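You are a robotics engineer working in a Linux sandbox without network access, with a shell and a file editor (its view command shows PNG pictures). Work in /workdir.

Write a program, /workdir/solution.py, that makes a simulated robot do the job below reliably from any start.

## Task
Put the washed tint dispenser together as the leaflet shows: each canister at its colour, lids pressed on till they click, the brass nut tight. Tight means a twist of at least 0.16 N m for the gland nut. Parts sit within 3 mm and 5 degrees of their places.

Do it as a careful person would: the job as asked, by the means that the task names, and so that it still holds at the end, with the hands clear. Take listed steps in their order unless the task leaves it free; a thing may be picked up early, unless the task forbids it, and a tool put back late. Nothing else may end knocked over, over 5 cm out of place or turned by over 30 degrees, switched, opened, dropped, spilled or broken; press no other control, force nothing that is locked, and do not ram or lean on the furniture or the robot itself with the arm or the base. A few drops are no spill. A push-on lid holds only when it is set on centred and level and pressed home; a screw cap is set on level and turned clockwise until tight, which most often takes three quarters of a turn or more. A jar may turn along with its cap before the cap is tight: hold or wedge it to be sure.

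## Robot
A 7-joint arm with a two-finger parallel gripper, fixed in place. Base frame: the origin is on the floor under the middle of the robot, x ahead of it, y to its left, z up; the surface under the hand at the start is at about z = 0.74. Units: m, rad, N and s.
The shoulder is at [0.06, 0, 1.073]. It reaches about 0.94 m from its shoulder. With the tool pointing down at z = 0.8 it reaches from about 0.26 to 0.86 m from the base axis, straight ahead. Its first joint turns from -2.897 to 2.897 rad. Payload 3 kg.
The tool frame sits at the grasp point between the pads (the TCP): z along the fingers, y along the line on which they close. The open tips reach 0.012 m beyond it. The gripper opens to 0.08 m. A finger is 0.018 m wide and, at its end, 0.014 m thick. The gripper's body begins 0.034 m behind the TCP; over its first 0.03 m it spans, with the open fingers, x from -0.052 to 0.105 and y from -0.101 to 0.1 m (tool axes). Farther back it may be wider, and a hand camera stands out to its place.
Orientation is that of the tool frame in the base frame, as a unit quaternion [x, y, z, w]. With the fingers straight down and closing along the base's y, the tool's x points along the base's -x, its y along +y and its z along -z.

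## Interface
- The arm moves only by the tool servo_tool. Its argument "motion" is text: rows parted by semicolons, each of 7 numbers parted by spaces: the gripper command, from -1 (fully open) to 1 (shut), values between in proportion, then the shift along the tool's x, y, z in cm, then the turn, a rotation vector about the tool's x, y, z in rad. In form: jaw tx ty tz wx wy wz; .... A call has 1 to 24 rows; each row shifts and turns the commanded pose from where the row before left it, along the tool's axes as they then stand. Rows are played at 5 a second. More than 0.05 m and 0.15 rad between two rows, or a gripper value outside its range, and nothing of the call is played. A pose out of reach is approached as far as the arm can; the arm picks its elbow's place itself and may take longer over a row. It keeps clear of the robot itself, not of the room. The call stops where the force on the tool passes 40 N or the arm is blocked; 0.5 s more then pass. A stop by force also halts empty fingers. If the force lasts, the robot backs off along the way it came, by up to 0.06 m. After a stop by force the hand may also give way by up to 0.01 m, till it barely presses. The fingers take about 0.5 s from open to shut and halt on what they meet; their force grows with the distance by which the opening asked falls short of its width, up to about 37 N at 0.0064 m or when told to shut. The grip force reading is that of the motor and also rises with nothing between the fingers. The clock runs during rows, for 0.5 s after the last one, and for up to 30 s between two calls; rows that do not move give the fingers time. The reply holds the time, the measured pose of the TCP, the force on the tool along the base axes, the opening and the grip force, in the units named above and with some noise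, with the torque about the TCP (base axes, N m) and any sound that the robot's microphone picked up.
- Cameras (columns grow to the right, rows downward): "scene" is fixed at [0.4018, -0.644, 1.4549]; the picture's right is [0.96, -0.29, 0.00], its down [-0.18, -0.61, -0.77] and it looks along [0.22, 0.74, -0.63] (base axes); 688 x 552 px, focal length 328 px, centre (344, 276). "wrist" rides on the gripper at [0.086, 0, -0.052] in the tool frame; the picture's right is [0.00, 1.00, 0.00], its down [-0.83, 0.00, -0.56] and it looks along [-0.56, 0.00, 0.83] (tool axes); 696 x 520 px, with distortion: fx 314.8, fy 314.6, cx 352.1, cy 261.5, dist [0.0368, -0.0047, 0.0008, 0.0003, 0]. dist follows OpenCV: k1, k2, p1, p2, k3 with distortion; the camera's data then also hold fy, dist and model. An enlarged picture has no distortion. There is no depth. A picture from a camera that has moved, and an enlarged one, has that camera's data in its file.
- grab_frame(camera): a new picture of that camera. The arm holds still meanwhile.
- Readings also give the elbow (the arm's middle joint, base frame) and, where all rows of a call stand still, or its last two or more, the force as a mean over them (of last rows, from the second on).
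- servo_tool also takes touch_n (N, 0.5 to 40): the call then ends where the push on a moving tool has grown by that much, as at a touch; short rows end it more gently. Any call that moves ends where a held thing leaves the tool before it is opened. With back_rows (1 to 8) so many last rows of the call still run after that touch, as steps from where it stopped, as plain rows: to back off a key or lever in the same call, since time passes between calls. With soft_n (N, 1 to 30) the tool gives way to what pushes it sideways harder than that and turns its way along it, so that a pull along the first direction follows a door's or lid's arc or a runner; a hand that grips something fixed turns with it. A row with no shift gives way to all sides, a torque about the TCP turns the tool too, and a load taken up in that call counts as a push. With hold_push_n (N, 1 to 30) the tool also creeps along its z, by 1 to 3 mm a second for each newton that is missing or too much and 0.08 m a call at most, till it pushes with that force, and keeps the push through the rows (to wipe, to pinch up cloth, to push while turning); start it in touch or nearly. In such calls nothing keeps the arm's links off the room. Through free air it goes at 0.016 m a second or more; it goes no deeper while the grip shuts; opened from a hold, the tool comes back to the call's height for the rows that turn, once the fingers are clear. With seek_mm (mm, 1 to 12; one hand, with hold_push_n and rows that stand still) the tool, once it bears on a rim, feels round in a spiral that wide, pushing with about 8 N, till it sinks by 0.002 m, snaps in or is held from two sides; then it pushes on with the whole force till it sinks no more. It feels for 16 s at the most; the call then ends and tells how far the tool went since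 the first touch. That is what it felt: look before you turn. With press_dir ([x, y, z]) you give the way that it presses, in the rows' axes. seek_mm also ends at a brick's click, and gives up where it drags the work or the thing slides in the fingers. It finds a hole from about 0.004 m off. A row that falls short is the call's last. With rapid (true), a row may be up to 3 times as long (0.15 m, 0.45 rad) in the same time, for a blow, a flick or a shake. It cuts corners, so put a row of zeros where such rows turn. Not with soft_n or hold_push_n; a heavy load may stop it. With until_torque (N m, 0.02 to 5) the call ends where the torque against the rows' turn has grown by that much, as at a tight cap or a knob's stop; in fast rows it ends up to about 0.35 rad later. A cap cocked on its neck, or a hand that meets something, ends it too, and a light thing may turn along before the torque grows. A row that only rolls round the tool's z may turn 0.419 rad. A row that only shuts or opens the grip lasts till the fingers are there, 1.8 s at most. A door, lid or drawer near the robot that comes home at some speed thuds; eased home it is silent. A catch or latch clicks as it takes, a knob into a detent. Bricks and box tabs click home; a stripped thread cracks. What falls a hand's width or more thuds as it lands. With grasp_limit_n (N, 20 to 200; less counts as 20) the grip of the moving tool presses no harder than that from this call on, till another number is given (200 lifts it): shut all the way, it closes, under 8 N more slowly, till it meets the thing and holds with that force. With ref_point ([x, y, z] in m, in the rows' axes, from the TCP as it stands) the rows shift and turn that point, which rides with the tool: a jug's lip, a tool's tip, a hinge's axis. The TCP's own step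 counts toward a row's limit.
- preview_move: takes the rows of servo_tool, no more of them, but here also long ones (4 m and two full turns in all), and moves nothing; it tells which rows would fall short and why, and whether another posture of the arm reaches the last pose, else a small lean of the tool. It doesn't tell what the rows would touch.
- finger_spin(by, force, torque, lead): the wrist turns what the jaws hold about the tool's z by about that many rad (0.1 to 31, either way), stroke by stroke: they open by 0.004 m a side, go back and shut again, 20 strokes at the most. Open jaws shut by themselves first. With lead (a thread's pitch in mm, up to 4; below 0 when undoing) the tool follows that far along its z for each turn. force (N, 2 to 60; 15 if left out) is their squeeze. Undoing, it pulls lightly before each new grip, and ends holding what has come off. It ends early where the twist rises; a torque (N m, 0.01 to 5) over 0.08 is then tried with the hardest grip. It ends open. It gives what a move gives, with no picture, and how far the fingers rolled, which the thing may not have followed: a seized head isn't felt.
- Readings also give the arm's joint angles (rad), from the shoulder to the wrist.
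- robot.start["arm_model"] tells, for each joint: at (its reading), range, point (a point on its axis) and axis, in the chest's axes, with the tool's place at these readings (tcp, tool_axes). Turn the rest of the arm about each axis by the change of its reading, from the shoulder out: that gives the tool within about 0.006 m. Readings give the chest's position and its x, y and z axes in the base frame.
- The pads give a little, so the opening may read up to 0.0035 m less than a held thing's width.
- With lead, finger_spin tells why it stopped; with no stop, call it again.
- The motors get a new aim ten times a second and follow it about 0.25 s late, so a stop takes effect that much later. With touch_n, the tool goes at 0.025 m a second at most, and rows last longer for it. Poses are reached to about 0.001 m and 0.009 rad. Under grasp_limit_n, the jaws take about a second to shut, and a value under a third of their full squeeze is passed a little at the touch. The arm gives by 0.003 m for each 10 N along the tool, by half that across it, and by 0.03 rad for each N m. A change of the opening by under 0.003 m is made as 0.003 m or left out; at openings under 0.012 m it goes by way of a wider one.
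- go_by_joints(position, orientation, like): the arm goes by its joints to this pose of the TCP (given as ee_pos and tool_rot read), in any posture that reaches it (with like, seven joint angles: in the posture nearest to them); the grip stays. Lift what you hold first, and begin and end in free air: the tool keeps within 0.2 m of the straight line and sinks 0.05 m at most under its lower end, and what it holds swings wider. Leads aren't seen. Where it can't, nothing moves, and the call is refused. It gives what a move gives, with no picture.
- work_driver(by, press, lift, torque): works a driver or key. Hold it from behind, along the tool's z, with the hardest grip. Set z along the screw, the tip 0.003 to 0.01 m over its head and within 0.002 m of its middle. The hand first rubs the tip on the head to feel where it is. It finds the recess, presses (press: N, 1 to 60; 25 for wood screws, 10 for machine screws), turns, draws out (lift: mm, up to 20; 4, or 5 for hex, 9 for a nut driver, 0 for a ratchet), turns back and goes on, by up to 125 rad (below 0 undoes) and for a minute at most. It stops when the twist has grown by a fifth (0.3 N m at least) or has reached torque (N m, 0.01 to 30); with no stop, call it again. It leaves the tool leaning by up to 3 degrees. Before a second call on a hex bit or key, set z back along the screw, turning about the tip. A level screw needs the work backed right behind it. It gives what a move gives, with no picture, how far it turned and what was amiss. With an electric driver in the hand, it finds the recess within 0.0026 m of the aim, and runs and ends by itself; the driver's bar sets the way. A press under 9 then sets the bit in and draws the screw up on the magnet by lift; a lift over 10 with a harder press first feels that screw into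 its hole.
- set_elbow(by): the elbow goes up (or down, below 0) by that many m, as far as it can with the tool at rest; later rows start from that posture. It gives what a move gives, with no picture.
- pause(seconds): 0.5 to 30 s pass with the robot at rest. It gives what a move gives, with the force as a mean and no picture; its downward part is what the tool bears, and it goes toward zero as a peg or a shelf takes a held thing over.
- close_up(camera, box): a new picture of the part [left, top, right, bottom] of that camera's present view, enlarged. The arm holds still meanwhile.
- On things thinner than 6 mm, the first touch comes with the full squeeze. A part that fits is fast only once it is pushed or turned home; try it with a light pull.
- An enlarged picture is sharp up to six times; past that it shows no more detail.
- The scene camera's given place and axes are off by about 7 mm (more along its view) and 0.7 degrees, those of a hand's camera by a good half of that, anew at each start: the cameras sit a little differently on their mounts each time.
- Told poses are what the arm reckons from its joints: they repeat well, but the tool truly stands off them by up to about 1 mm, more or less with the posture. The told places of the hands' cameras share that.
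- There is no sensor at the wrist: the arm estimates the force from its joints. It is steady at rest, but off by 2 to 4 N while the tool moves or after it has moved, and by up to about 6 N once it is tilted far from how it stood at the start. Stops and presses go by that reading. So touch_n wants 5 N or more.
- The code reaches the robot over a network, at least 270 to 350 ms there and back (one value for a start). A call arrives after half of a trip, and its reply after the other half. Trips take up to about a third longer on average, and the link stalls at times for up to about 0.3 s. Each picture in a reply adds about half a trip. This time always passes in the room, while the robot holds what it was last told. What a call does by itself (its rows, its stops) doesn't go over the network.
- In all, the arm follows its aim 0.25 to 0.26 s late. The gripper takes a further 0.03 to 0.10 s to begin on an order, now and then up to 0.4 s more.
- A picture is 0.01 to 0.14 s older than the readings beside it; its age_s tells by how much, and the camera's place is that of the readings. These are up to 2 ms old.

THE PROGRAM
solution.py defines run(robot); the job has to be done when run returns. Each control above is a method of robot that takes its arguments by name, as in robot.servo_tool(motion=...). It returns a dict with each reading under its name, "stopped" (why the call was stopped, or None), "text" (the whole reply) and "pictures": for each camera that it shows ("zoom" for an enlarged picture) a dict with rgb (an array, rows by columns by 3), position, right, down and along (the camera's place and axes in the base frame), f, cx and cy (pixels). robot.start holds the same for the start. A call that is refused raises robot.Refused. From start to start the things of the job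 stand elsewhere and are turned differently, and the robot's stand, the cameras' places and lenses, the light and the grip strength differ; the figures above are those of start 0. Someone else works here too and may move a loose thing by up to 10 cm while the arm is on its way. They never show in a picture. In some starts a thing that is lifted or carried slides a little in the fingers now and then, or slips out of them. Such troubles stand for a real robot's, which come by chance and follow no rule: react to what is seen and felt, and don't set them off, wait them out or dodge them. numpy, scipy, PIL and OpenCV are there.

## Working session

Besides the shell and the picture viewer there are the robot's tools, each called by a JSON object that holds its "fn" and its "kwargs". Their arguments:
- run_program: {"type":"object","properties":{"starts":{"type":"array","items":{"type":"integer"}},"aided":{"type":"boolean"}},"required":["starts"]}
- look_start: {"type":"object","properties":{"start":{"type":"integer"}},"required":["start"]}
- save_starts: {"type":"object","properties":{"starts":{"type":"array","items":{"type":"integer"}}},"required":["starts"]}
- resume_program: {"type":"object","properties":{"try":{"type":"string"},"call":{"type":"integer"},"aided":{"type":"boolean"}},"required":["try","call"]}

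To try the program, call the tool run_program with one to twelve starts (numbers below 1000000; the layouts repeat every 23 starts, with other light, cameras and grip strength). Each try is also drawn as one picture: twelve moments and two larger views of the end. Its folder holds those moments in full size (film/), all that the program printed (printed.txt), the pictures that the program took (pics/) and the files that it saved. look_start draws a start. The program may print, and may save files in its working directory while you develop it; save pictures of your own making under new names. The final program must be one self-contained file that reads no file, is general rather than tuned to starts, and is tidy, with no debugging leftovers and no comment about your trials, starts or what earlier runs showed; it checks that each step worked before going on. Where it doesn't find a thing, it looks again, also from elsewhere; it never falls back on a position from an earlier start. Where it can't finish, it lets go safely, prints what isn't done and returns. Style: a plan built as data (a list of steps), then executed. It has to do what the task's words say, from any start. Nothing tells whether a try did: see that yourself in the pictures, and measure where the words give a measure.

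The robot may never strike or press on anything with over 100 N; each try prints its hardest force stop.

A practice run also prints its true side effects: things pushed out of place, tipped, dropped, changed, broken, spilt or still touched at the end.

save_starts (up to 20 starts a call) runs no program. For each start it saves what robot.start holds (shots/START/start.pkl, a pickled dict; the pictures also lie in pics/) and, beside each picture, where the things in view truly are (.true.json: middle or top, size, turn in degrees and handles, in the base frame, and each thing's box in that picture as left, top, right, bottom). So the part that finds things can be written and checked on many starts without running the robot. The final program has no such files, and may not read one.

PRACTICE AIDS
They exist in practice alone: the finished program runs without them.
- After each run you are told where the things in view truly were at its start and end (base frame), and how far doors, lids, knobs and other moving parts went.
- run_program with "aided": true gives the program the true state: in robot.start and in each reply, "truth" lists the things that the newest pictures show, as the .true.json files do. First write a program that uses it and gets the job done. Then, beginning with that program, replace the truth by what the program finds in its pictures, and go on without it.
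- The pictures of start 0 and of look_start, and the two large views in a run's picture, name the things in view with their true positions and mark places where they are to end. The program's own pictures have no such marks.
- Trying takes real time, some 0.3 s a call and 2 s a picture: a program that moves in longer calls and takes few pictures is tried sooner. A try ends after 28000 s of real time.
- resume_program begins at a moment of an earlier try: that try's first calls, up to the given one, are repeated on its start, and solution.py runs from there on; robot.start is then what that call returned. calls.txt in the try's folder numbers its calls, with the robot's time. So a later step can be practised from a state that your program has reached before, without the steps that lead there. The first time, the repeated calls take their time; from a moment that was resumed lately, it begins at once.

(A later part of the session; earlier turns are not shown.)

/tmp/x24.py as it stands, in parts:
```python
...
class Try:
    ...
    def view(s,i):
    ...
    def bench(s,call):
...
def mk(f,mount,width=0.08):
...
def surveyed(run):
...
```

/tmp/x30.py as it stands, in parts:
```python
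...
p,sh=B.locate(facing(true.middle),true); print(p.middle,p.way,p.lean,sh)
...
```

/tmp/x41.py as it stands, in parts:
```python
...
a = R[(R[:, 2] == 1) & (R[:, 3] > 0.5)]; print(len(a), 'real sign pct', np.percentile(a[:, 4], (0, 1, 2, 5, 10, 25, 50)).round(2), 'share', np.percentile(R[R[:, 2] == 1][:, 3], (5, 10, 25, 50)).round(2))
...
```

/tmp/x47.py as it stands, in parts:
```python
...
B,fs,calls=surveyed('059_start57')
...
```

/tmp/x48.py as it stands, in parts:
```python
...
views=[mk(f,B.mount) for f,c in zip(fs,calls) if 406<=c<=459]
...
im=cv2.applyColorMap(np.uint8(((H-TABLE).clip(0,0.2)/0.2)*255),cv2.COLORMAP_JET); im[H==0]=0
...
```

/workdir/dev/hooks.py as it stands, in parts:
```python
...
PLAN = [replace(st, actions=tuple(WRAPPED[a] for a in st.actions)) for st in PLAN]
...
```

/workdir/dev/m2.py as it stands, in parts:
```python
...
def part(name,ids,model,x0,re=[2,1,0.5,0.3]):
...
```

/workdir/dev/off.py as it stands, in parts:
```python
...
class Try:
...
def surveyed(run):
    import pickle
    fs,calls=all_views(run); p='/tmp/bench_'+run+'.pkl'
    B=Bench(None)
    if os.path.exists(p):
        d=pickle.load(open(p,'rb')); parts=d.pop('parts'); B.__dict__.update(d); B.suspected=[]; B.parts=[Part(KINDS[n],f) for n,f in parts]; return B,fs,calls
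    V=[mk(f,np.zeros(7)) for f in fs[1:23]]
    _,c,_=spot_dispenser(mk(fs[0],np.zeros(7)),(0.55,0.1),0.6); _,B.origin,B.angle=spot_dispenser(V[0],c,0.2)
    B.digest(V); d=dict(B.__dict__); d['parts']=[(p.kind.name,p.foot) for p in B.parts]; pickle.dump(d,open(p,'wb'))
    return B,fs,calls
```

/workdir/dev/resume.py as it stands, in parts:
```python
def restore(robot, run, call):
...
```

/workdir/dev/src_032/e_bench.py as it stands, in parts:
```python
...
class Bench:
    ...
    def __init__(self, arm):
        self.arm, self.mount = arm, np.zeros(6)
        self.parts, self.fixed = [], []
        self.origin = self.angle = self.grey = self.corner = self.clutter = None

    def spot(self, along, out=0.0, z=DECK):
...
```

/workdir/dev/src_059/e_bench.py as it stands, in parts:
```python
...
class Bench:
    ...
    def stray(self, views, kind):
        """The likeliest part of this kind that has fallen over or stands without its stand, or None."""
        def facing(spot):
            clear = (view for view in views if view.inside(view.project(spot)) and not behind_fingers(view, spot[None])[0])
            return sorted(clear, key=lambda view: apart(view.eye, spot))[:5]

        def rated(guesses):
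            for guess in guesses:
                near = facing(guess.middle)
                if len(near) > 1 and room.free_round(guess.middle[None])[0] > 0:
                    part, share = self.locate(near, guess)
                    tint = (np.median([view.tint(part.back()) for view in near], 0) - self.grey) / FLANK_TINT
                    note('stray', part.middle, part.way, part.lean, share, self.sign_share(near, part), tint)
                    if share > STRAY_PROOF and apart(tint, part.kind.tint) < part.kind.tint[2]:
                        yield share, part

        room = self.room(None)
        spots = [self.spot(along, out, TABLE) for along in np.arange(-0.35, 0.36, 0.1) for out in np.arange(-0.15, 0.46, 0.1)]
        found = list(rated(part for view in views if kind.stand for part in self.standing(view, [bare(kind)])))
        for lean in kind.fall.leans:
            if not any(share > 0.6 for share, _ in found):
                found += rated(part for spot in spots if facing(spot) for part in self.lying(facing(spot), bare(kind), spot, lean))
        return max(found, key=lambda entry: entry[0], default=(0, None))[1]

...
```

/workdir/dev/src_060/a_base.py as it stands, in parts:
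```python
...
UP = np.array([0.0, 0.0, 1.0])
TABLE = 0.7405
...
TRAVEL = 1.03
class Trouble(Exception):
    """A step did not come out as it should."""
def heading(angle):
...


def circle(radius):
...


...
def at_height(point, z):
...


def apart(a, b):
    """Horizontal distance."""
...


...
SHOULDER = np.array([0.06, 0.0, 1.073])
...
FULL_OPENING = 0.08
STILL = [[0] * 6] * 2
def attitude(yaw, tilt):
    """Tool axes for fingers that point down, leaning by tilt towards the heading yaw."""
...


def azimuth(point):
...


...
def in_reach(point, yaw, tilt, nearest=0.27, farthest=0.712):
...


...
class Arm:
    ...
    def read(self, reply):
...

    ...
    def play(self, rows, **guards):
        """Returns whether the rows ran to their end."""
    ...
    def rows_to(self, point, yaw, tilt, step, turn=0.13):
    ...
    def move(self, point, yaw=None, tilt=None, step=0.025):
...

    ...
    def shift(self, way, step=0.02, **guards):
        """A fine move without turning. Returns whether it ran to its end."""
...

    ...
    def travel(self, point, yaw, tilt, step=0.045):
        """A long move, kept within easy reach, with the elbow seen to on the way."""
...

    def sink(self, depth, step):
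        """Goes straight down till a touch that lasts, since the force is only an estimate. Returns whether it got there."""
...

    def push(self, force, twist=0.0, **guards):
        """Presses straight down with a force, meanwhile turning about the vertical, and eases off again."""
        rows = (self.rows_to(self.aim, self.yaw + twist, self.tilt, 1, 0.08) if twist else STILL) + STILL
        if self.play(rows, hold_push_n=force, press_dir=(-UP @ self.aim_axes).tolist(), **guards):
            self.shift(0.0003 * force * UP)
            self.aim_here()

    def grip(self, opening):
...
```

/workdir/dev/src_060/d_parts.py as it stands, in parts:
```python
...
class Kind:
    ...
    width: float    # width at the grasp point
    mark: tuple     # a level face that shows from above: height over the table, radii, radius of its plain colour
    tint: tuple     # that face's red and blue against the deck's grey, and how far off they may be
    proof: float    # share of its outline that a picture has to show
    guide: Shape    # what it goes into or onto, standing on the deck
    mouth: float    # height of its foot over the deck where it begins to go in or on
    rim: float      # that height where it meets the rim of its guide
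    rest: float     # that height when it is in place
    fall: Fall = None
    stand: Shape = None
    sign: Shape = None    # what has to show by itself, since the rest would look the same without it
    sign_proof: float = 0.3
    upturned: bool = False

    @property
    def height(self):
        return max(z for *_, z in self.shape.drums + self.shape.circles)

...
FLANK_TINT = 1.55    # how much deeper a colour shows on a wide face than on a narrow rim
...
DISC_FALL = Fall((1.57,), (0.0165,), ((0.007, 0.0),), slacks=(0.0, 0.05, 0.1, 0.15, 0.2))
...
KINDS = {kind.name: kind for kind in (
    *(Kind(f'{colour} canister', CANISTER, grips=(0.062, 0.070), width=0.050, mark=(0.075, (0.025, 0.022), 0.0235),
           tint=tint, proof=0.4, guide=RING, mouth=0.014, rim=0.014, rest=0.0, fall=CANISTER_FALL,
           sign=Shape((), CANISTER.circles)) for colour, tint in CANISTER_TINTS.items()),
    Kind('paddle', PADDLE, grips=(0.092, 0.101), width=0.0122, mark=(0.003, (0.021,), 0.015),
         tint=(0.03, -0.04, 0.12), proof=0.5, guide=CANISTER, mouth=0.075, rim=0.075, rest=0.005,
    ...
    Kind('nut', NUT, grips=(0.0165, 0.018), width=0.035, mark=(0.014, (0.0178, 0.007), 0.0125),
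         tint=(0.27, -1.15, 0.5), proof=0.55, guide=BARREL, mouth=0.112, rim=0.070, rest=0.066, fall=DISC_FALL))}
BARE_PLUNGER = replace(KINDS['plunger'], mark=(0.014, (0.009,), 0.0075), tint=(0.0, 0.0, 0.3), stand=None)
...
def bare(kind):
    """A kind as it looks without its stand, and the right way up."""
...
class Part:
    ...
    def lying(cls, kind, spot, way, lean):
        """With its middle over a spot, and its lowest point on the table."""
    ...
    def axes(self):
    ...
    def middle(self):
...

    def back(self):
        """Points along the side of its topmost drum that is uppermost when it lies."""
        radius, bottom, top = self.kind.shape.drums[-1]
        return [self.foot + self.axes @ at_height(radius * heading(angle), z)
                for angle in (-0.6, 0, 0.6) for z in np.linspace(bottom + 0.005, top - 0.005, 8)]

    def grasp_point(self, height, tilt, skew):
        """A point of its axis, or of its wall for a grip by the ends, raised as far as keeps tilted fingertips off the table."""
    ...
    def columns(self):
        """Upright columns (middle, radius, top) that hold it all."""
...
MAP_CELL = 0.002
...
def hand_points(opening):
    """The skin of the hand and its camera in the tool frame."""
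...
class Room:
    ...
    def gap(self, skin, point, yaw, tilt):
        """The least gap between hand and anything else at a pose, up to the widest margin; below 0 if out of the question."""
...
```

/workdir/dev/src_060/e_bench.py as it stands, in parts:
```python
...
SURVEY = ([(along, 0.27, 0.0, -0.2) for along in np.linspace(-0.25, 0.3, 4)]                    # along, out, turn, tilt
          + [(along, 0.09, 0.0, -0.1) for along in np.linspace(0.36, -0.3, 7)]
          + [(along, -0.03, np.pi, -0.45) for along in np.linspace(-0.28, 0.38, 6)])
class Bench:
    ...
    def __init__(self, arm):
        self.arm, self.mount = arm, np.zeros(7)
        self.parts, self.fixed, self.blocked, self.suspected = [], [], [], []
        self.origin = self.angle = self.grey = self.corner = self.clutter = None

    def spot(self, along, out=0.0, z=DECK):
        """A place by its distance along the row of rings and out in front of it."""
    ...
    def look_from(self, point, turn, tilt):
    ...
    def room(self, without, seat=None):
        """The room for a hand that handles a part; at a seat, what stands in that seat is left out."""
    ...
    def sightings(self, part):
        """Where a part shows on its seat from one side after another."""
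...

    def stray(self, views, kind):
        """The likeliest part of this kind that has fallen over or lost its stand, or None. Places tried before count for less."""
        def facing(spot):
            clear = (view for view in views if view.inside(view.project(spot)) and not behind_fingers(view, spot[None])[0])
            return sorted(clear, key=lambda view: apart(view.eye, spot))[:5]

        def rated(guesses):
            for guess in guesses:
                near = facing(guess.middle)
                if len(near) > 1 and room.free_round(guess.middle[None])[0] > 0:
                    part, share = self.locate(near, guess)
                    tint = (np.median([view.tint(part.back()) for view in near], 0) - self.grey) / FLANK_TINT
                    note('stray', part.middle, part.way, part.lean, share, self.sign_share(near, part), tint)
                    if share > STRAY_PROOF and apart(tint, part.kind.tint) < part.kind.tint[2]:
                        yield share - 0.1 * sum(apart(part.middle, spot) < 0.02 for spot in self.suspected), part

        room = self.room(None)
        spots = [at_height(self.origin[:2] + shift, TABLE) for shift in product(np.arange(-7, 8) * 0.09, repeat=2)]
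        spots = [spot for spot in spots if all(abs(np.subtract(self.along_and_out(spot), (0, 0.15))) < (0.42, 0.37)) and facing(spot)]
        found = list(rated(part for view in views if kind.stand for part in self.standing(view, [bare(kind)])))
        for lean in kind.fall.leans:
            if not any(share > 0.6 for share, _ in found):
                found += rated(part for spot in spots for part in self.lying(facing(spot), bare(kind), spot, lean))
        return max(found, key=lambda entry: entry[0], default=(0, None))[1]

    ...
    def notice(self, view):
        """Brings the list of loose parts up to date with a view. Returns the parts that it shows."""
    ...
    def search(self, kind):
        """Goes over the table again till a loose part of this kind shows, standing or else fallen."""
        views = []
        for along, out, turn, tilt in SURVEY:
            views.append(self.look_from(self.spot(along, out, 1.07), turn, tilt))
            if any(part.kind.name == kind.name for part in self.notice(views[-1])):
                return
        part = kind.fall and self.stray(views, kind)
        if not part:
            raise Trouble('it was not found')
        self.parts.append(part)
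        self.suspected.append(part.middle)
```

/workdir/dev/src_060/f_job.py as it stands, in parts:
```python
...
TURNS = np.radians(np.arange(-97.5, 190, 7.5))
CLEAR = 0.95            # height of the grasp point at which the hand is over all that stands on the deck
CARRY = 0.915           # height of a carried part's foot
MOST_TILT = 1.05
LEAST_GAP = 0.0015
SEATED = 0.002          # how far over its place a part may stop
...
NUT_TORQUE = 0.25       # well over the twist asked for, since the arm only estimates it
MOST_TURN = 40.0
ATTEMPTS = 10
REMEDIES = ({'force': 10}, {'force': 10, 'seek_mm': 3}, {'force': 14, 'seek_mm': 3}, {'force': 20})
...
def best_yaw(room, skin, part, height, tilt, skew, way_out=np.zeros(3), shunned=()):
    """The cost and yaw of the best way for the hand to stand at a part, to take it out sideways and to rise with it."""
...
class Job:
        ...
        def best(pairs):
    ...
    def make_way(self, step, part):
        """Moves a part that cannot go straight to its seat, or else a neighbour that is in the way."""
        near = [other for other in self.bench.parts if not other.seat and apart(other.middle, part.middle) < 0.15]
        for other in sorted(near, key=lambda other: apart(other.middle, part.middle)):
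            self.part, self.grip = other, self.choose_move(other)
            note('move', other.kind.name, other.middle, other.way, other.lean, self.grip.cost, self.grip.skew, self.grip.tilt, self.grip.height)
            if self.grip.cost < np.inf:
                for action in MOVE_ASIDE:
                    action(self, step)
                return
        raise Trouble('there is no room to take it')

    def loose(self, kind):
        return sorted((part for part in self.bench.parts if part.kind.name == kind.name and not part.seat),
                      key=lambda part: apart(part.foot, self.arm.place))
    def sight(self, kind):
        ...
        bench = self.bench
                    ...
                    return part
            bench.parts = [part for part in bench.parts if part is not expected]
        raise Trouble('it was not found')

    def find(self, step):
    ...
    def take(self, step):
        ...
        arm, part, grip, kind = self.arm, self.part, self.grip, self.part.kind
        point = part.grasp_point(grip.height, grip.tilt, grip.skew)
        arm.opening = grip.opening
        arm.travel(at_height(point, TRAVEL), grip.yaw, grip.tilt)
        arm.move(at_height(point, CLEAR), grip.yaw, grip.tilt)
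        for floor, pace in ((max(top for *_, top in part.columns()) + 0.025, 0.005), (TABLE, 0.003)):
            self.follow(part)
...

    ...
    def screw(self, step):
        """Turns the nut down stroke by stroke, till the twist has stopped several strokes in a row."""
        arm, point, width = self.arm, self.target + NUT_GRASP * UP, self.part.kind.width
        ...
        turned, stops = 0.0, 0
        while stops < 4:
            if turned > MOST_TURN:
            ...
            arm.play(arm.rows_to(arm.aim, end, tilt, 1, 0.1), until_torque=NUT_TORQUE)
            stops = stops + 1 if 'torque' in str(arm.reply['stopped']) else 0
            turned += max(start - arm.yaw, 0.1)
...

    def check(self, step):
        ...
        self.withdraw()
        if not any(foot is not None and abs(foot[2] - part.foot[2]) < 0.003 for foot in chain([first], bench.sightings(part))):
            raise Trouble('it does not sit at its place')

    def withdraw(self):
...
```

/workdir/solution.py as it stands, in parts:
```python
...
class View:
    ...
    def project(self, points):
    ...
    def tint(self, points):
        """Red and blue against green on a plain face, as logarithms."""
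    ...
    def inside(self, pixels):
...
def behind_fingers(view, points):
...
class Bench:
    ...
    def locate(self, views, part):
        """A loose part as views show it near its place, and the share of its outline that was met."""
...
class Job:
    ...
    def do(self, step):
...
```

```bash
cd /workdir; python - <<'EOF'
import sys; sys.path.insert(0,'dev')
def rep(p,a,b):
    s=open(p).read(); assert s.count(a)==1,a; open(p,'w').write(s.replace(a,b))
f='src/f_job.py'
rep(f,'''"""Turns the nut down stroke by stroke, till the twist has stopped several strokes in a row."""''','''"""Turns the nut down stroke by stroke, till the twist, which is only an estimate, has cut many in a row short."""''')
rep(f,"while stops < 4:","while stops < SHORT_STROKES:")
rep(f,"stops = stops + 1 if 'torque' in str(arm.reply['stopped']) else 0","stops = stops + 1 if 'torque' in str(arm.reply['stopped']) and start - arm.yaw < 0.55 else 0")
rep(f,"MOST_TURN = 40.0\n","SHORT_STROKES = 6\nMOST_TURN = 40.0\n")
rep(f,"foot is not None and abs(foot[2] - part.foot[2]) < 0.003 for foot in chain([first], bench.sightings(part))):",
 "foot is not None and -0.003 < foot[2] - part.foot[2] < part.kind.leeway for foot in chain([first], bench.sightings(part))):")
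g='src/d_parts.py'
rep(g,"    fall: Fall = None\n","    leeway: float = 0.003    # how far over its place it may be seen in the end\n    fall: Fall = None\n")
rep(g,"rim=0.070, rest=0.066, fall=DISC_FALL","rim=0.070, rest=0.066, leeway=0.0013, fall=DISC_FALL")
EOF
grep -v gapes runs/060_start69/log.txt | sed -n '/===== yellow/,$p' | awk '/stray/{ if ($8+0>0.42) print; next} !/sits/{print}' | cut -c1-150 | awk '!s[$0]++' | head -40; grep "gapes yellow" runs/060_start69/log.txt | tr '\n' ';' | cut -c1-1500; cat dev/pic.py; tail -20 runs/060_start69/calls.txt | head -0
```

```text
109 ===== yellow canister yellow
112 grip [527.4 724.2 740.5] cost 0.10 h0.062 o0.064 t-0.4 turn 3.1 -1.4
117 locate 0.973 [0.2 0.4 0.0] 0.0000 0.0000
121 locate 0.935 [-0.2 0.2 0.0] 0.0000 0.0000
124 gripped 0.0500 <-0.2 0.1 -62.6 t-0.402>
127 watch 0.0500 <-0.4 0.3 -62.9 t-0.403> 0.920 [0.92, 0.91, 0.5, 0.52, 0.49, 0.46]
129 HEARD thud
129 TROUBLE it slipped out of the fingers [478.0 674.0 977.2]
151 ===== yellow canister yellow
382 TROUBLE it was not found [375.8 622.8 1030.4]
402 ===== yellow canister yellow
633 TROUBLE it was not found [375.6 622.3 1030.1]
653 ===== yellow canister yellow
708 stray [391.1 749.3 759.6] 0.802 1.696 0.510 1.000 [135.2 -176.3]
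708 stray [444.6 785.8 763.8] 2.374 1.560 0.758 0.758 [99.6 -1161.1]
708 stray [444.6 785.8 763.7] 5.515 1.581 0.738 0.632 [99.6 -1155.1]
708 stray [391.0 749.3 759.4] 0.802 1.696 0.511 1.000 [135.3 -177.8]
717 move yellow canister [444.7 786.0 764.4] 2.380 1.562 inf 0.0000 0.0000 0.0000
717 TROUBLE there is no room to take it [505.9 623.3 1030.1]
738 ===== yellow canister yellow
745 move yellow canister [444.5 786.5 763.6] 2.399 1.537 inf 0.0000 0.0000 0.0000
745 TROUBLE there is no room to take it [505.2 623.2 1030.0]
765 ===== yellow canister yellow
772 move yellow canister [444.7 787.8 761.8] 2.407 1.530 inf 0.0000 0.0000 0.0000
772 TROUBLE there is no room to take it [506.1 624.9 1029.4]
792 ===== yellow canister yellow
799 move yellow canister [445.2 787.7 761.8] 2.396 1.542 inf 0.0000 0.0000 0.0000
799 TROUBLE there is no room to take it [506.3 623.7 1029.9]
819 ===== yellow canister yellow
826 move yellow canister [445.0 788.0 761.1] 2.389 1.550 inf 0.0000 0.0000 0.0000
826 TROUBLE there is no room to take it [505.5 623.7 1030.2]
846 ===== yellow canister yellow
853 move yellow canister [445.2 788.5 761.2] 2.397 1.544 inf 0.0000 0.0000 0.0000
853 TROUBLE there is no room to take it [506.2 624.9 1029.6]
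873 ===== yellow canister yellow
880 move yellow canister [445.0 787.7 762.1] 2.397 1.540 inf 0.0000 0.0000 0.0000
880 TROUBLE there is no room to take it [505.9 623.0 1029.9]
71 gapes yellow canister 0.0000 1.005;71 gapes yellow canister 0.0000 1.019;71 gapes yellow canister 0.0000 0.922;71 gapes yellow canister 0.0000 0.894;71 gapes yellow canister 0.0000 1.239;71 gapes yellow canister 0.0000 1.072;71 gapes yellow canister 0.0000 1.072;71 gapes yellow canister 0.0000 0.969;71 gapes yellow canister 3.142 0.947;71 gapes yellow canister 0.0000 0.969;71 gapes yellow canister 0.0000 1.137;76 gapes yellow canister 0.0000 1.106;76 gapes yellow canister 3.142 1.088;112 gapes yellow canister 0.0000 0.990;204 gapes yellow canister 3.142 -0.0967;261 gapes yellow canister 3.142 -0.109;320 gapes yellow canister 3.142 -0.0853;377 gapes yellow canister 3.142 -0.103;455 gapes yellow canister 3.142 -0.0919;512 gapes yellow canister 3.142 -0.103;571 gapes yellow canister 3.142 -0.0951;628 gapes yellow canister 3.142 -0.176;628 gapes yellow canister 3.142 -0.0984;717 gapes yellow canister 1.546 0.219;745 gapes yellow canister 1.590 0.102;772 gapes yellow canister 1.573 0.157;799 gapes yellow canister 1.568 0.132;826 gapes yellow canister 1.567 0.180;853 gapes yellow canister 1.570 0.172;880 gapes yellow canister 1.599 0.0968;
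import sys,glob,pickle,os,cv2,numpy as np
run=glob.glob('/workdir/runs/'+sys.argv[1])[0]; R=pickle.load(open(run+'/log.pkl','rb'))['replies']
fr=[i+1 for i,r in enumerate(R) if r[0]=='grab_frame']
fs=sorted((f for f in glob.glob(run+'/pics/*_wrist.png') if '/000_' not in f),key=lambda f:int(os.path.basename(f).split('_')[0]))
F=dict(zip(fr,fs[-len(fr):])); box=[int(v) for v in sys.argv[2].split(',')]; ims=[]
for c in map(int,sys.argv[3:]):
    k=max(i for i in fr if i<=c); im=cv2.imread(F[k])[box[1]:box[3],box[0]:box[2]]; im=cv2.resize(im,None,fx=box[4]/10,fy=box[4]/10,interpolation=cv2.INTER_CUBIC)
    cv2.putText(im,str(k),(5,18),0,0.6,(0,255,0),2); ims.append(im)
n=max(1,1500//ims[0].shape[1]); n=min(n,len(ims)); ims+=[ims[0]*0]*(-len(ims)%n)
cv2.imwrite('/tmp/a.png',np.vstack([np.hstack(ims[i:i+n]) for i in range(0,len(ims),n)]))
```

View /workdir/runs/060_start69/film.png

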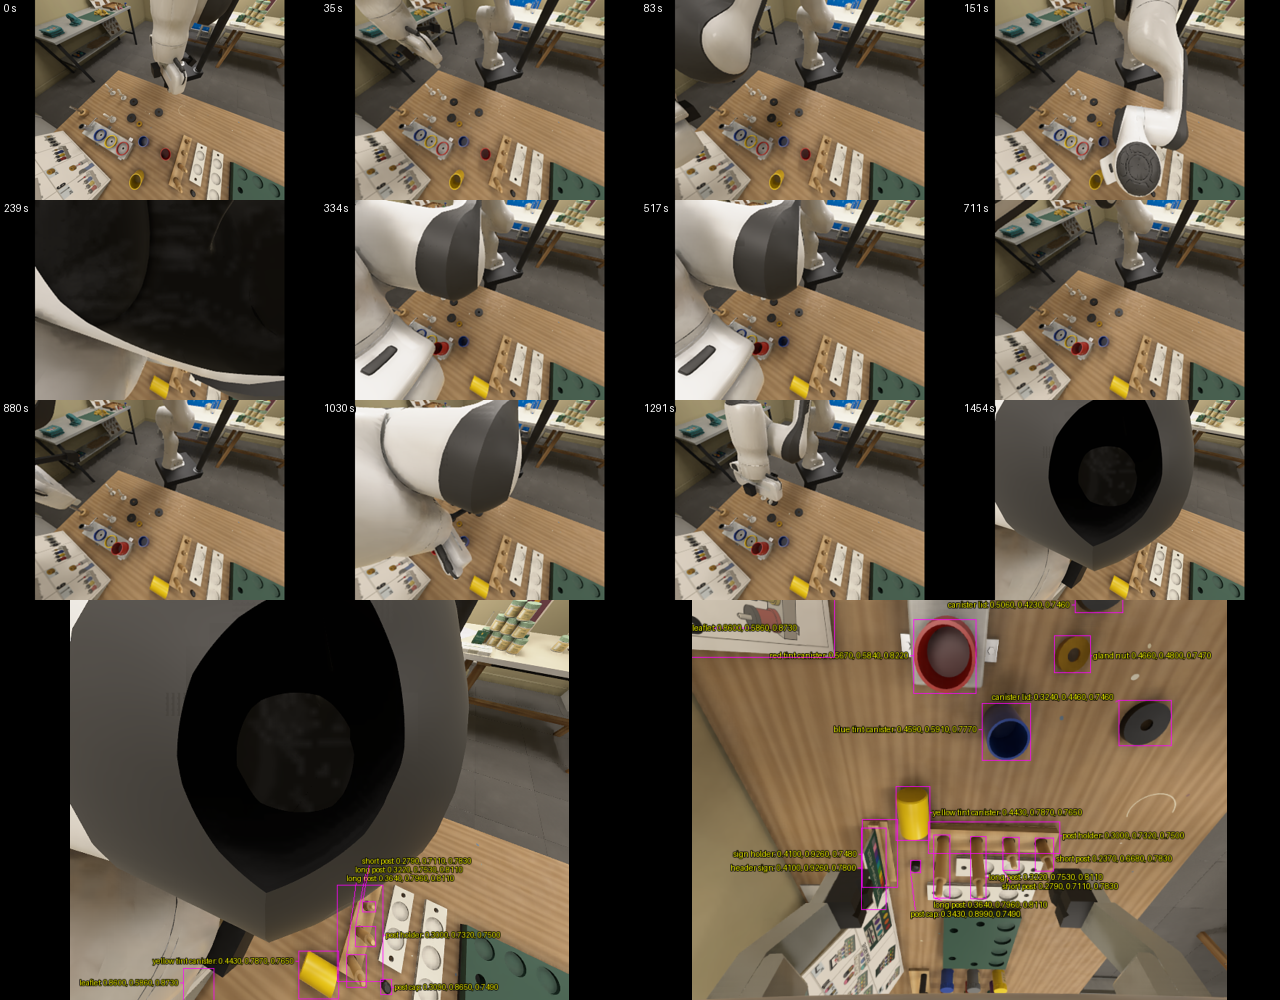

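```bash
cd /workdir; python - <<'EOF'
def rep(p,a,b):
    s=open(p).read(); assert s.count(a)==1,a; open(p,'w').write(s.replace(a,b))
e='src/e_bench.py'; f='src/f_job.py'; g='src/d_parts.py'
rep(e,"        self.parts, self.fixed, self.blocked, self.suspected = [], [], [], []\n",
"""        self.parts, self.fixed = [], []
        self.blocked, self.vacant = [], []    # places where a part could not be set down, and where one was expected in vain
""")
rep(e,"yield share - 0.1 * sum(apart(part.middle, spot) < 0.02 for spot in self.suspected), part","yield share - 0.1 * self.letdowns(part), part")
rep(e,'''"""The likeliest part of this kind that has fallen over or lost its stand, or None. Places tried before count for less."""''','''"""The likeliest part of this kind that has fallen over or stands without its stand, or None."""''')
rep(e,"    def stray(self, views, kind):","""    def letdowns(self, part):
        return sum(apart(part.middle, spot) < 0.02 for spot in self.vacant)

    def stray(self, views, kind):""")
s=open(e).read(); i=s.index("        views = []\n        for along, out, turn, tilt in SURVEY:")
s=s[:i]+'''        views, doubtful = [], []
        for along, out, turn, tilt in SURVEY:
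            views.append(self.look_from(self.spot(along, out, 1.07), turn, tilt))
            found = [part for part in self.notice(views[-1]) if part.kind.name == kind.name]
            doubtful += [part for part in found if self.letdowns(part)]
            self.parts = [part for part in self.parts if part not in doubtful]
            if any(part in self.parts for part in found):
                return
        part = self.stray(views, kind) or min(doubtful, key=self.letdowns, default=None)
        if not part:
            raise Trouble('it was not found')
        self.parts.append(part)
'''
open(e,'w').write(s)
rep(f,"""            bench.parts = [part for part in bench.parts if part is not expected]
""","""            bench.parts = [part for part in bench.parts if part is not expected]
            bench.vacant.append(expected.middle)
""")
rep(g,"""    leeway: float = 0.003    # how far over its place it may be seen in the end
    fall: Fall = None
""","""    fall: Fall
    leeway: float = 0.003    # how far over its place it may be seen in the end
""")
rep(g,"rest=0.066, leeway=0.0013, fall=DISC_FALL","rest=0.066, fall=DISC_FALL, leeway=0.0013")
EOF
sed -i 's/B.suspected=\[\]; //' dev/off.py
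cat > dev/t51.py <<'EOF'
def note(*a): pass
for run,call,mid,way in (('060_start69',716,(0.4447,0.786),2.38),('057_start26',200,(0.511,0.787),1.44)):
    T=Try(run); B,_=T.bench(call); B.parts=[p for p in B.parts if p.kind.name!='yellow canister']
    part=Part.lying(KINDS['yellow canister'],np.array([*mid,0]),way,1.57); room=B.room(None); skin=hand_points(0.0)
    print(run,'az %.2f'%azimuth(part.middle),apart(part.middle,SHOULDER))
    for h in (0.008,0.02,0.0375,0.055,0.067):
        top=part.foot+h*part.axes[:,2]+0.025*UP; best=[]
        for tilt in np.arange(-1.1,1.11,0.1):
            for yaw in azimuth(top)+TURNS:
                corner=attitude(yaw,tilt)@[0.009*np.sign(tilt),0,0.012]; p=top-corner
                g=min(room.gap(skin,p+d,yaw,tilt) for d in (0*UP,-0.04*heading(azimuth(top))))
                if g>0.002 and in_reach(at_height(p,0.95),yaw,tilt): best.append((round(g,3),round(tilt,1),round(yaw-azimuth(top),2)))
        print(' h',h,len(best),[tuple(map(float,b)) for b in sorted(best)[::-1][:5]])
    H=room.grown[...,0].copy(); im=cv2.applyColorMap(np.uint8(((H-TABLE).clip(0,0.2)/0.2)*255),cv2.COLORMAP_JET); im[H==0]=0
    for m,r,t in part.columns(): c=np.int32((m[:2]-B.corner)/MAP_CELL); cv2.circle(im,(int(c[1]),int(c[0])),2,(255,0,255),1)
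    c=np.int32((part.middle[:2]-B.corner)/MAP_CELL); im=np.pad(im,((150,150),(150,150),(0,0)))[c[0]:c[0]+300,c[1]:c[1]+300]
    cv2.imwrite(f'/tmp/{run}.png',cv2.resize(im[::-1,::-1],None,fx=2,fy=2,interpolation=cv2.INTER_NEAREST))
cv2.imwrite('/tmp/a.png',np.hstack([cv2.imread(f'/tmp/{r}.png') for r in ('060_start69','057_start26')]))
EOF
sh dev/go.sh 51
```

```text
060_start69 az 1.12 0.8750943320579788
 h 0.008 61 [(0.016, 0.6, -0.52), (0.016, 0.5, -0.39), (0.016, -0.5, 2.75), (0.016, -0.6, 2.62), (0.016, -0.7, 2.36)]
 h 0.02 22 [(0.016, 0.6, -0.52), (0.016, -0.6, 2.62), (0.013, -0.7, 2.49), (0.012, 0.6, -0.39), (0.012, -0.6, 2.75)]
 h 0.0375 20 [(0.016, -0.6, 2.62), (0.012, 0.6, -0.52), (0.009, -0.7, 2.49), (0.008, 1.0, 0.65), (0.008, 0.7, -0.52)]
 h 0.055 7 [(0.016, 1.0, 0.79), (0.006, 1.0, 0.65), (0.004, 0.9, 0.65), (0.004, -0.7, 2.62), (0.003, 0.8, 0.65)]
 h 0.067 0 []
057_start26 az 1.05 0.9070667009652598
 h 0.008 2 [(0.008, 1.0, 0.39), (0.004, 0.9, 0.39)]
 h 0.02 0 []
 h 0.0375 0 []
 h 0.055 0 []
 h 0.067 0 []
```

View /tmp/a.png

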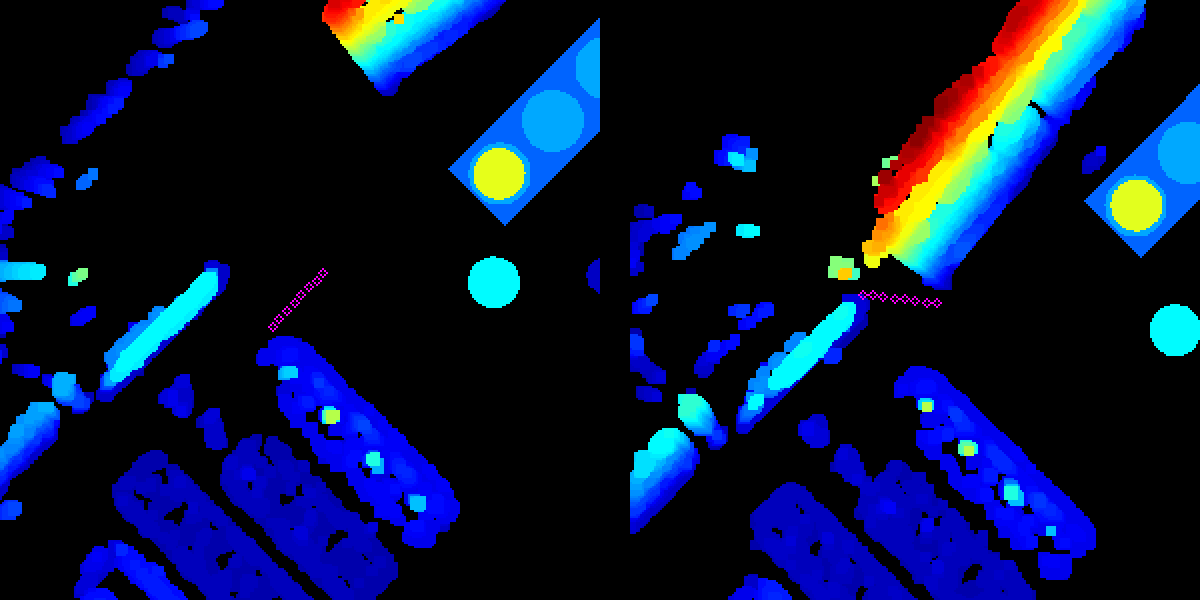

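```bash
cd /workdir; python - <<'EOF'
def rep(p,a,b):
    s=open(p).read(); assert s.count(a)==1,a; open(p,'w').write(s.replace(a,b))
a='src/a_base.py'; f='src/f_job.py'; g='src/d_parts.py'; e='src/e_bench.py'
rep(a,'''    def push(self, force, twist=0.0, **guards):
        """Presses straight down with a force, meanwhile turning about the vertical, and eases off again."""
        rows = (self.rows_to(self.aim, self.yaw + twist, self.tilt, 1, 0.08) if twist else STILL) + STILL
        if self.play(rows, hold_push_n=force,''','''    def push(self, force, twist=0.0, way=np.zeros(3), **guards):
        """Presses straight down with a force, meanwhile turning about the vertical or moving sideways, and eases off again."""
        rows = self.rows_to(self.aim + way, self.yaw + twist, self.tilt, 0.003, 0.08) if twist or way.any() else STILL
        if self.play(rows + STILL, hold_push_n=force,''')
rep(g,'''    def back(self):
        """Points along the side of its topmost drum that is uppermost when it lies."""''','''    def back(self, angles=(-0.6, 0, 0.6)):
        """Points along the side of its topmost drum that is uppermost when it lies."""''')
rep(g,"for angle in (-0.6, 0, 0.6) for z in np.linspace(bottom + 0.005","for angle in angles for z in np.linspace(bottom + 0.005")
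rep(f,'''                return
        raise Trouble('there is no room to take it')

    def loose(self, kind):''','''                return
        self.draw_nearer(part)

    def draw_nearer(self, part):
        """Bears on a lying part with the fingertips, and rolls or slides it a little towards the robot."""
        arm, room, pull = self.arm, self.bench.room(part), -0.035 * heading(azimuth(part.middle))
        opening, axis = part.kind.width / 4, heading(part.way)
        ways = [(*best_yaw(room, hand_points(opening), Part(part.kind, touch), TIP, tilt, 0, pull), tilt, touch)
                for touch in part.back([0]) for tilt in np.arange(-1, 1.01, 0.1)]
        cost, yaw, tilt, touch = min(ways, key=lambda way: way[0] + 0.25 * way[2] ** 2 + 10 * apart(way[3], part.middle))
        note('draw', cost, yaw - azimuth(touch), tilt, touch, part.middle, part.way)
        if cost == np.inf or not part.on_side:
            raise Trouble('there is no room to take it')
        self.come_over(touch, yaw, tilt, opening)
        arm.shift(at_height(touch - arm.place, -0.004))
        arm.sink(arm.place[2] - touch[2] - TIP + 0.002, 0.003)
        note('bearing', arm.place - touch, arm.reply['force'])
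        if arm.place[2] - touch[2] < TIP + 0.005:
            arm.push(8, way=pull)
            note('drawn', arm.place - touch, arm.reply['force'], arm.reply['stopped'])
            part.foot = part.foot + (pull + axis * (pull @ axis)) / 2
        self.withdraw()
        arm.grip(FULL_OPENING)

    def come_over(self, point, yaw, tilt, opening):
        self.arm.opening = opening
        self.arm.travel(at_height(point, TRAVEL), yaw, tilt)
        self.arm.move(at_height(point, CLEAR), yaw, tilt)

    def loose(self, kind):''')
rep(f,'''        point = part.grasp_point(grip.height, grip.tilt, grip.skew)
        arm.opening = grip.opening
        arm.travel(at_height(point, TRAVEL), grip.yaw, grip.tilt)
        arm.move(at_height(point, CLEAR), grip.yaw, grip.tilt)
''','''        self.come_over(part.grasp_point(grip.height, grip.tilt, grip.skew), grip.yaw, grip.tilt, grip.opening)
''')
rep(f,"MOST_TILT = 1.05\n","TIP = 0.015             # height of the grasp point over what the tilted fingertips bear on\nMOST_TILT = 1.05\n")
rep(f,'''"""Moves a part that cannot go straight to its seat, or else a neighbour that is in the way."""''','''"""Moves a part that cannot go straight to its seat, or else a neighbour that is in the way, or else draws it nearer."""''')
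EOF
cat dev/resume.py dev/r7.py; sed -n '706,719p' runs/060_start69/calls.txt;  grep -n "move\|TROUBLE" runs/057_start26/log.txt | head
```

```text
def restore(robot, run, call):
    import glob
    d = pickle.load(open(glob.glob('/workdir/runs/' + run)[0] + '/log.pkl', 'rb'))
    robot.start['arm_model'] = d['model']
    job = Job(robot); B = job.bench; B.__dict__.update(d['bench']); B.clutter = B.clutter.astype(np.float32)
    if len(B.mount) == 6: B.mount = np.r_[B.mount, B.origin[2] - DECK]
    job.arm.height_error = B.mount[6]; job.arm.read(job.arm.reply); job.arm.aim_here()
    entry = [e for e in d['state'] if e[0] <= call][-1]; st = pickle.loads(entry[4])
    B.parts = [Part(KINDS[n], f, seat) for n, f, seat in st['parts']]
    index = [i for i, s in enumerate(PLAN) if (s.part, s.seat) == entry[2:4]][0]; kind = KINDS[entry[2]]
    if st['grip']: st['grip'].pop('side', 0)
    job.target = st['target']; job.grip = st['grip'] and Grip(**{**st['grip'], 'goal': st['grip']['goal'] and Part(kind, *st['grip']['goal'])}) if st['grip'] and 'goal' in st['grip'] else None; job.hold = st['hold'] and Hold(kind, *st['hold'])
    if st['part'] is not None:
        job.part = ([p for p in B.parts if np.allclose(p.foot, st['part'])] or [Part(kind, st['part'])])[0]
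    jaw = [float(kw['motion'].split()[0]) for n, kw, r in d['replies'][:call] if n == 'servo_tool'][-1]
    job.arm.opening = (1 - jaw) / 2 * FULL_OPENING
    JOB[:] = [job]
    return job, index, [a.__name__ for a in PLAN[index].actions].index(entry[1])
def go_on(job, index, first):
    step = PLAN[index]
    target = job.target
    class Keep(Job):
        target = property(lambda s: s._t, lambda s, v: setattr(s, "_t", target if v is None else v))
    job.__class__ = Keep; job.do(replace(step, actions=step.actions[first:])); target = job.target; job.__class__ = Job; job.target = target
    for step in PLAN[index + 1:]: job.do(step)
def _run(robot):
    job, index, first = restore(robot, '057_start36', 770)
    job.target = None; job.hold = None
    for step in PLAN[index:index + 1]: job.do(step)
ATTEMPTS = 3
706 1126.7 s servo_tool
707 1127.9 s pause
708 1128.2 s grab_frame
709 1161.3 s servo_tool
710 1164.1 s servo_tool
711 1166.7 s servo_tool
712 1168.0 s pause
713 1168.3 s grab_frame
714 1171.7 s servo_tool
715 1173.9 s servo_tool
716 1175.2 s pause
717 1175.5 s grab_frame
718 1178.8 s servo_tool
719 1179.7 s servo_tool
84:133 TROUBLE it slipped out of the fingers [520.6 651.0 976.9]
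85:134 TROUBLE it slipped out of the fingers [520.6 651.0 976.9]
151:206 move yellow canister [512.3 790.2 763.1] 1.419 1.622 inf 0.0000 0.0000 0.0000
152:206 TROUBLE there is no room to take it [485.9 639.1 1030.3]
159:218 move yellow canister [512.5 790.1 763.3] 1.415 1.635 inf 0.0000 0.0000 0.0000
160:218 TROUBLE there is no room to take it [484.7 638.9 1030.0]
167:230 move yellow canister [512.4 790.0 763.5] 1.414 1.643 inf 0.0000 0.0000 0.0000
168:230 TROUBLE there is no room to take it [485.0 639.3 1030.0]
175:242 move yellow canister [512.0 789.4 763.8] 1.414 1.633 inf 0.0000 0.0000 0.0000
176:242 TROUBLE there is no room to take it [484.3 638.2 1030.0]
```

```bash
cd /workdir; cat > dev/r8.py <<'EOF'
def _run(robot):
    run, call, mid, way = CASE
    job, index, first = restore(robot, run, call)
    job.target = None; job.hold = None; B = job.bench
    B.parts = [p for p in B.parts if p.kind.name != 'yellow canister'] + [Part.lying(KINDS['yellow canister'], np.array([*mid, 0]), way, 1.57)]
    for step in PLAN[index:index + 1]: job.do(step)
ATTEMPTS = 3
EOF
(cat src/*.py dev/hooks.py dev/resume.py dev/r8.py; echo "CASE=('060_start69',717,(0.4447,0.786),2.38)") > solution.py; python -m py_compile solution.py
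```

```text
(no output)
```

{"fn": "resume_program", "kwargs": {"try": "060_start69", "call": 717}}

```text
start 69: the program ran to its end; ended at 1238 s after 36 calls; force stops 0; side effects: none; picture: runs/061_start69/film.png
truly, at the start (base frame, m): red tint canister middle [0.372, 0.68, 0.777], turned -136.0 degrees; stirring paddle middle [0.534, 0.246, 0.794], turned -114.0 degrees; yellow tint canister middle [0.526, 0.726, 0.777], turned -59.0 degrees; stirring paddle middle [0.607, 0.174, 0.794], turned 129.0 degrees; blue tint canister middle [0.459, 0.591, 0.777], turned -51.0 degrees; stirring paddle middle [0.624, 0.392, 0.794], turned 119.0 degrees; pump plunger middle [0.797, 0.285, 0.801], turned -48.0 degrees; canister lid middle [0.324, 0.446, 0.746], turned -103.0 degrees; canister lid middle [0.469, 0.309, 0.746], turned 113.0 degrees; canister lid middle [0.506, 0.423, 0.746], turned 40.0 degrees; gland nut middle [0.466, 0.48, 0.747], turned -33.0 degrees; short post middle [0.237, 0.668, 0.783], turned -45.0 degrees; short post middle [0.279, 0.711, 0.783], turned -45.0 degrees; long post middle [0.322, 0.753, 0.811], turned -45.0 degrees; post holder middle [0.301, 0.732, 0.75], turned -45.0 degrees; long post middle [0.364, 0.795, 0.811], turned -45.0 degrees
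truly, at the end (base frame, m): red tint canister middle [0.567, 0.584, 0.822], turned -153.0 degrees; yellow tint canister middle [0.443, 0.787, 0.765], turned 46.0 degrees; blue tint canister middle [0.459, 0.591, 0.777], turned -51.0 degrees; canister lid middle [0.324, 0.446, 0.746], turned -103.0 degrees; canister lid middle [0.506, 0.423, 0.746], turned 40.0 degrees; gland nut middle [0.466, 0.48, 0.747], turned -33.0 degrees; long post middle [0.364, 0.796, 0.811], turned -45.0 degrees; long post middle [0.322, 0.753, 0.811], turned -45.0 degrees; short post middle [0.279, 0.711, 0.783], turned -45.0 degrees; post holder middle [0.3, 0.732, 0.75], turned -45.0 degrees; short post middle [0.237, 0.668, 0.783], turned -45.0 degrees; header sign middle [0.41, 0.926, 0.78], turned -45.0 degrees; leaflet middle [0.86, 0.586, 0.873], turned -52.0 degrees; post cap middle [0.309, 0.865, 0.749], turned 135.0 degrees; post cap middle [0.343, 0.899, 0.749], turned 135.0 degrees; sign holder middle [0.41, 0.926, 0.748], turned -45.0 degrees
yellow canister (yellow seat): there is no room to take it
yellow canister (yellow seat): there is no room to take it
yellow canister (yellow seat): there is no room to take it
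Traceback (most recent call last):
  File "solution.py", line 1573, in run
    try: _run(Spy(robot))
         ~~~~^^^^^^^^^^^^
  File "solution.py", line 1609, in _run
    for step in PLAN[index:index + 1]: job.do(step)
                                       ~~~~~~^^^^^^
  File "solution.py", line 1489, in do
    raise Trouble('it failed again and again')
<run_path>.Trouble: it failed again and again
```

```bash
cd /workdir; grep -v "gapes\|sits" runs/061_start69/log.txt | cut -c1-170 | head -20; grep -n "def best_yaw" -A20 src/f_job.py | head -30
```

```text
0 ===== yellow canister yellow
8 move yellow canister [444.2 784.9 766.0] 2.388 1.551 inf 0.0000 0.0000 0.0000
8 draw inf -1.703 -1.000 [467.5 763.0 740.3] [444.2 784.9 766.0] 2.388
8 TROUBLE there is no room to take it [506.0 623.8 1030.4]
15 ===== yellow canister yellow
22 move yellow canister [443.8 785.3 765.8] 2.419 1.512 inf 0.0000 0.0000 0.0000
22 draw inf -1.703 -1.000 [467.0 764.9 738.9] [443.8 785.3 765.8] 2.419
22 TROUBLE there is no room to take it [506.5 623.9 1030.3]
29 ===== yellow canister yellow
36 move yellow canister [445.0 787.2 762.9] 2.380 1.568 inf 0.0000 0.0000 0.0000
36 draw inf -1.703 -1.000 [468.5 764.8 737.8] [445.0 787.2 762.9] 2.380
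36 TROUBLE there is no room to take it [506.4 625.5 1030.3]
40:def best_yaw(room, skin, part, height, tilt, skew, way_out=np.zeros(3), shunned=()):
41-    """The cost and yaw of the best way for the hand to stand at a part, to take it out sideways and to rise with it."""
42-    points = part.grasp_point(height, tilt, skew) + np.outer((0, 0.5, 1) if way_out.any() else 0, way_out)
43-    top = at_height(points[-1], carrying(height))
44-
45-    def cost(yaw):
46-        if not in_reach(top, yaw, tilt, nearest=0.215):
47-            return np.inf
48-        gap = min(room.gap(skin, point, yaw, tilt) for point in points)
49-        if gap < LEAST_GAP or (part.lean and part.meets(points[0] + skin @ attitude(yaw, tilt).T)):
50-            return np.inf
51-        return (np.exp(-gap / 0.003) + 0.01 * abs(yaw - azimuth(top) - 0.5) + 0.4 * (not wrist_allows(points[0], yaw, tilt))
52-                + 1.5 * (not in_reach(top, yaw, tilt)) + sum(0.5 * np.cos(yaw - other) ** 8 for other in shunned))
53-
54-    yaws = [yaw_at(top, part.way + skew)] if part.on_side else azimuth(top) + TURNS
55-    return min((cost(yaw), yaw) for yaw in yaws)
56-
57-
58-@dataclass(frozen=True)
59-class Grip:
60-    """A way to take a part and to put it at a goal."""
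```

```bash
cd /workdir; sed -i 's/self.axes @ at_height(radius \* heading(angle), z)/self.axes @ at_height(-radius * heading(angle), z)/' src/d_parts.py; grep -n "at_height(-radius" src/d_parts.py
cat > dev/t52.py <<'EOF'
def note(*a): pass
def show(B,V,name,mid,way,lean=1.57):
    p=Part.lying(bare(KINDS[name]),np.array([*mid,0]),way,lean)
    near=sorted((v for v in V if v.inside(v.project(p.middle)) and not behind_fingers(v,p.middle[None])[0]),key=lambda v:apart(v.eye,p.middle))[:5]
    p,sh=B.locate(near,p)
    f=lambda pts:((np.median([v.tint(pts) for v in near],0)-B.grey)/FLANK_TINT).round(2)
    print(name,round(sh,2),'top',f(p.back()),'under',f(p.back((2.54,3.14,3.74))),'want',p.kind.tint)
for run,call,name,mid,way in (('060_start69',709,'yellow canister',(0.4447,0.786),2.38),('057_start26',198,'yellow canister',(0.511,0.787),1.44),('055_start42',88,'yellow canister',(0.337,-0.22),0.56),('055_start42',177,'yellow canister',(0.444,-0.166),0.56),('057_start36',265,'blue canister',(0.6988,0.1323),1.85)):
    T=Try(run); B,_=T.bench(call); B.parts=[p for p in B.parts if p.kind.name!=name]; show(B,[T.view(i) for i in T.frames if i<call][-17:],name,mid,way)
B,fs,calls=surveyed('059_start57'); B.parts=[]
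show(B,[mk(f,B.mount) for f,c in zip(fs,calls) if 406<=c<=459],'paddle',(0.554,0.264),1.85,1.72)
show(B,[mk(f,B.mount) for f,c in zip(fs,calls) if 323<=c<=375],'paddle',(0.57,0.244),2.0,1.72)
EOF
sh dev/go.sh 52; (cat src/*.py dev/hooks.py dev/resume.py dev/r8.py; echo "CASE=('060_start69',717,(0.4447,0.786),2.38)") > solution.py; python -m py_compile solution.py
```

```text
143:        return [self.foot + self.axes @ at_height(-radius * heading(angle), z)
yellow canister 0.76 top [ 0.1  -1.01] under [ 0.1  -1.17] want (0.17, -1.0, 0.55)
yellow canister 0.79 top [ 0.11 -1.04] under [ 0.12 -1.13] want (0.17, -1.0, 0.55)
yellow canister 0.69 top [ 0.1  -1.03] under [ 0.1  -1.14] want (0.17, -1.0, 0.55)
yellow canister 0.69 top [ 0.1  -0.82] under [ 0.12 -1.05] want (0.17, -1.0, 0.55)
blue canister 0.71 top [-0.23  0.45] under [-0.21  0.43] want (-0.13, 0.5, 0.35)
paddle 0.59 top [ 0.02 -0.02] under [ 0.02 -0.02] want (0.03, -0.04, 0.12)
paddle 0.59 top [ 0.02 -0.01] under [ 0.02 -0.02] want (0.03, -0.04, 0.12)
```

{"fn": "resume_program", "kwargs": {"try": "060_start69", "call": 717}}

```text
start 69: the program ran to its end; ended at 1714 s after 262 calls; force stops 0; side effects: none; picture: runs/062_start69/film.png
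truly, at the start (base frame, m): red tint canister middle [0.372, 0.68, 0.777], turned -136.0 degrees; stirring paddle middle [0.534, 0.246, 0.794], turned -114.0 degrees; yellow tint canister middle [0.526, 0.726, 0.777], turned -59.0 degrees; stirring paddle middle [0.607, 0.174, 0.794], turned 129.0 degrees; blue tint canister middle [0.459, 0.591, 0.777], turned -51.0 degrees; stirring paddle middle [0.624, 0.392, 0.794], turned 119.0 degrees; pump plunger middle [0.797, 0.285, 0.801], turned -48.0 degrees; canister lid middle [0.324, 0.446, 0.746], turned -103.0 degrees; canister lid middle [0.469, 0.309, 0.746], turned 113.0 degrees; canister lid middle [0.506, 0.423, 0.746], turned 40.0 degrees; gland nut middle [0.466, 0.48, 0.747], turned -33.0 degrees; short post middle [0.237, 0.668, 0.783], turned -45.0 degrees; short post middle [0.279, 0.711, 0.783], turned -45.0 degrees; long post middle [0.322, 0.753, 0.811], turned -45.0 degrees; post holder middle [0.301, 0.732, 0.75], turned -45.0 degrees; long post middle [0.364, 0.795, 0.811], turned -45.0 degrees
truly, at the end (base frame, m): red tint canister middle [0.567, 0.584, 0.822], turned -153.0 degrees; stirring paddle middle [0.534, 0.246, 0.794], turned -114.0 degrees; yellow tint canister middle [0.621, 0.531, 0.822], turned -65.0 degrees; stirring paddle middle [0.607, 0.174, 0.794], turned 129.0 degrees; blue tint canister middle [0.459, 0.591, 0.777], turned -51.0 degrees; stirring paddle middle [0.624, 0.392, 0.794], turned 119.0 degrees; canister lid middle [0.324, 0.446, 0.746], turned -103.0 degrees; canister lid middle [0.464, 0.359, 0.746], turned 112.0 degrees; canister lid middle [0.506, 0.423, 0.746], turned 40.0 degrees; gland nut middle [0.466, 0.48, 0.747], turned -33.0 degrees; leaflet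 middle [0.86, 0.586, 0.873], turned -52.0 degrees; long post middle [0.345, 0.764, 0.81], turned -53.0 degrees; long post middle [0.312, 0.742, 0.811], turned -45.0 degrees
```

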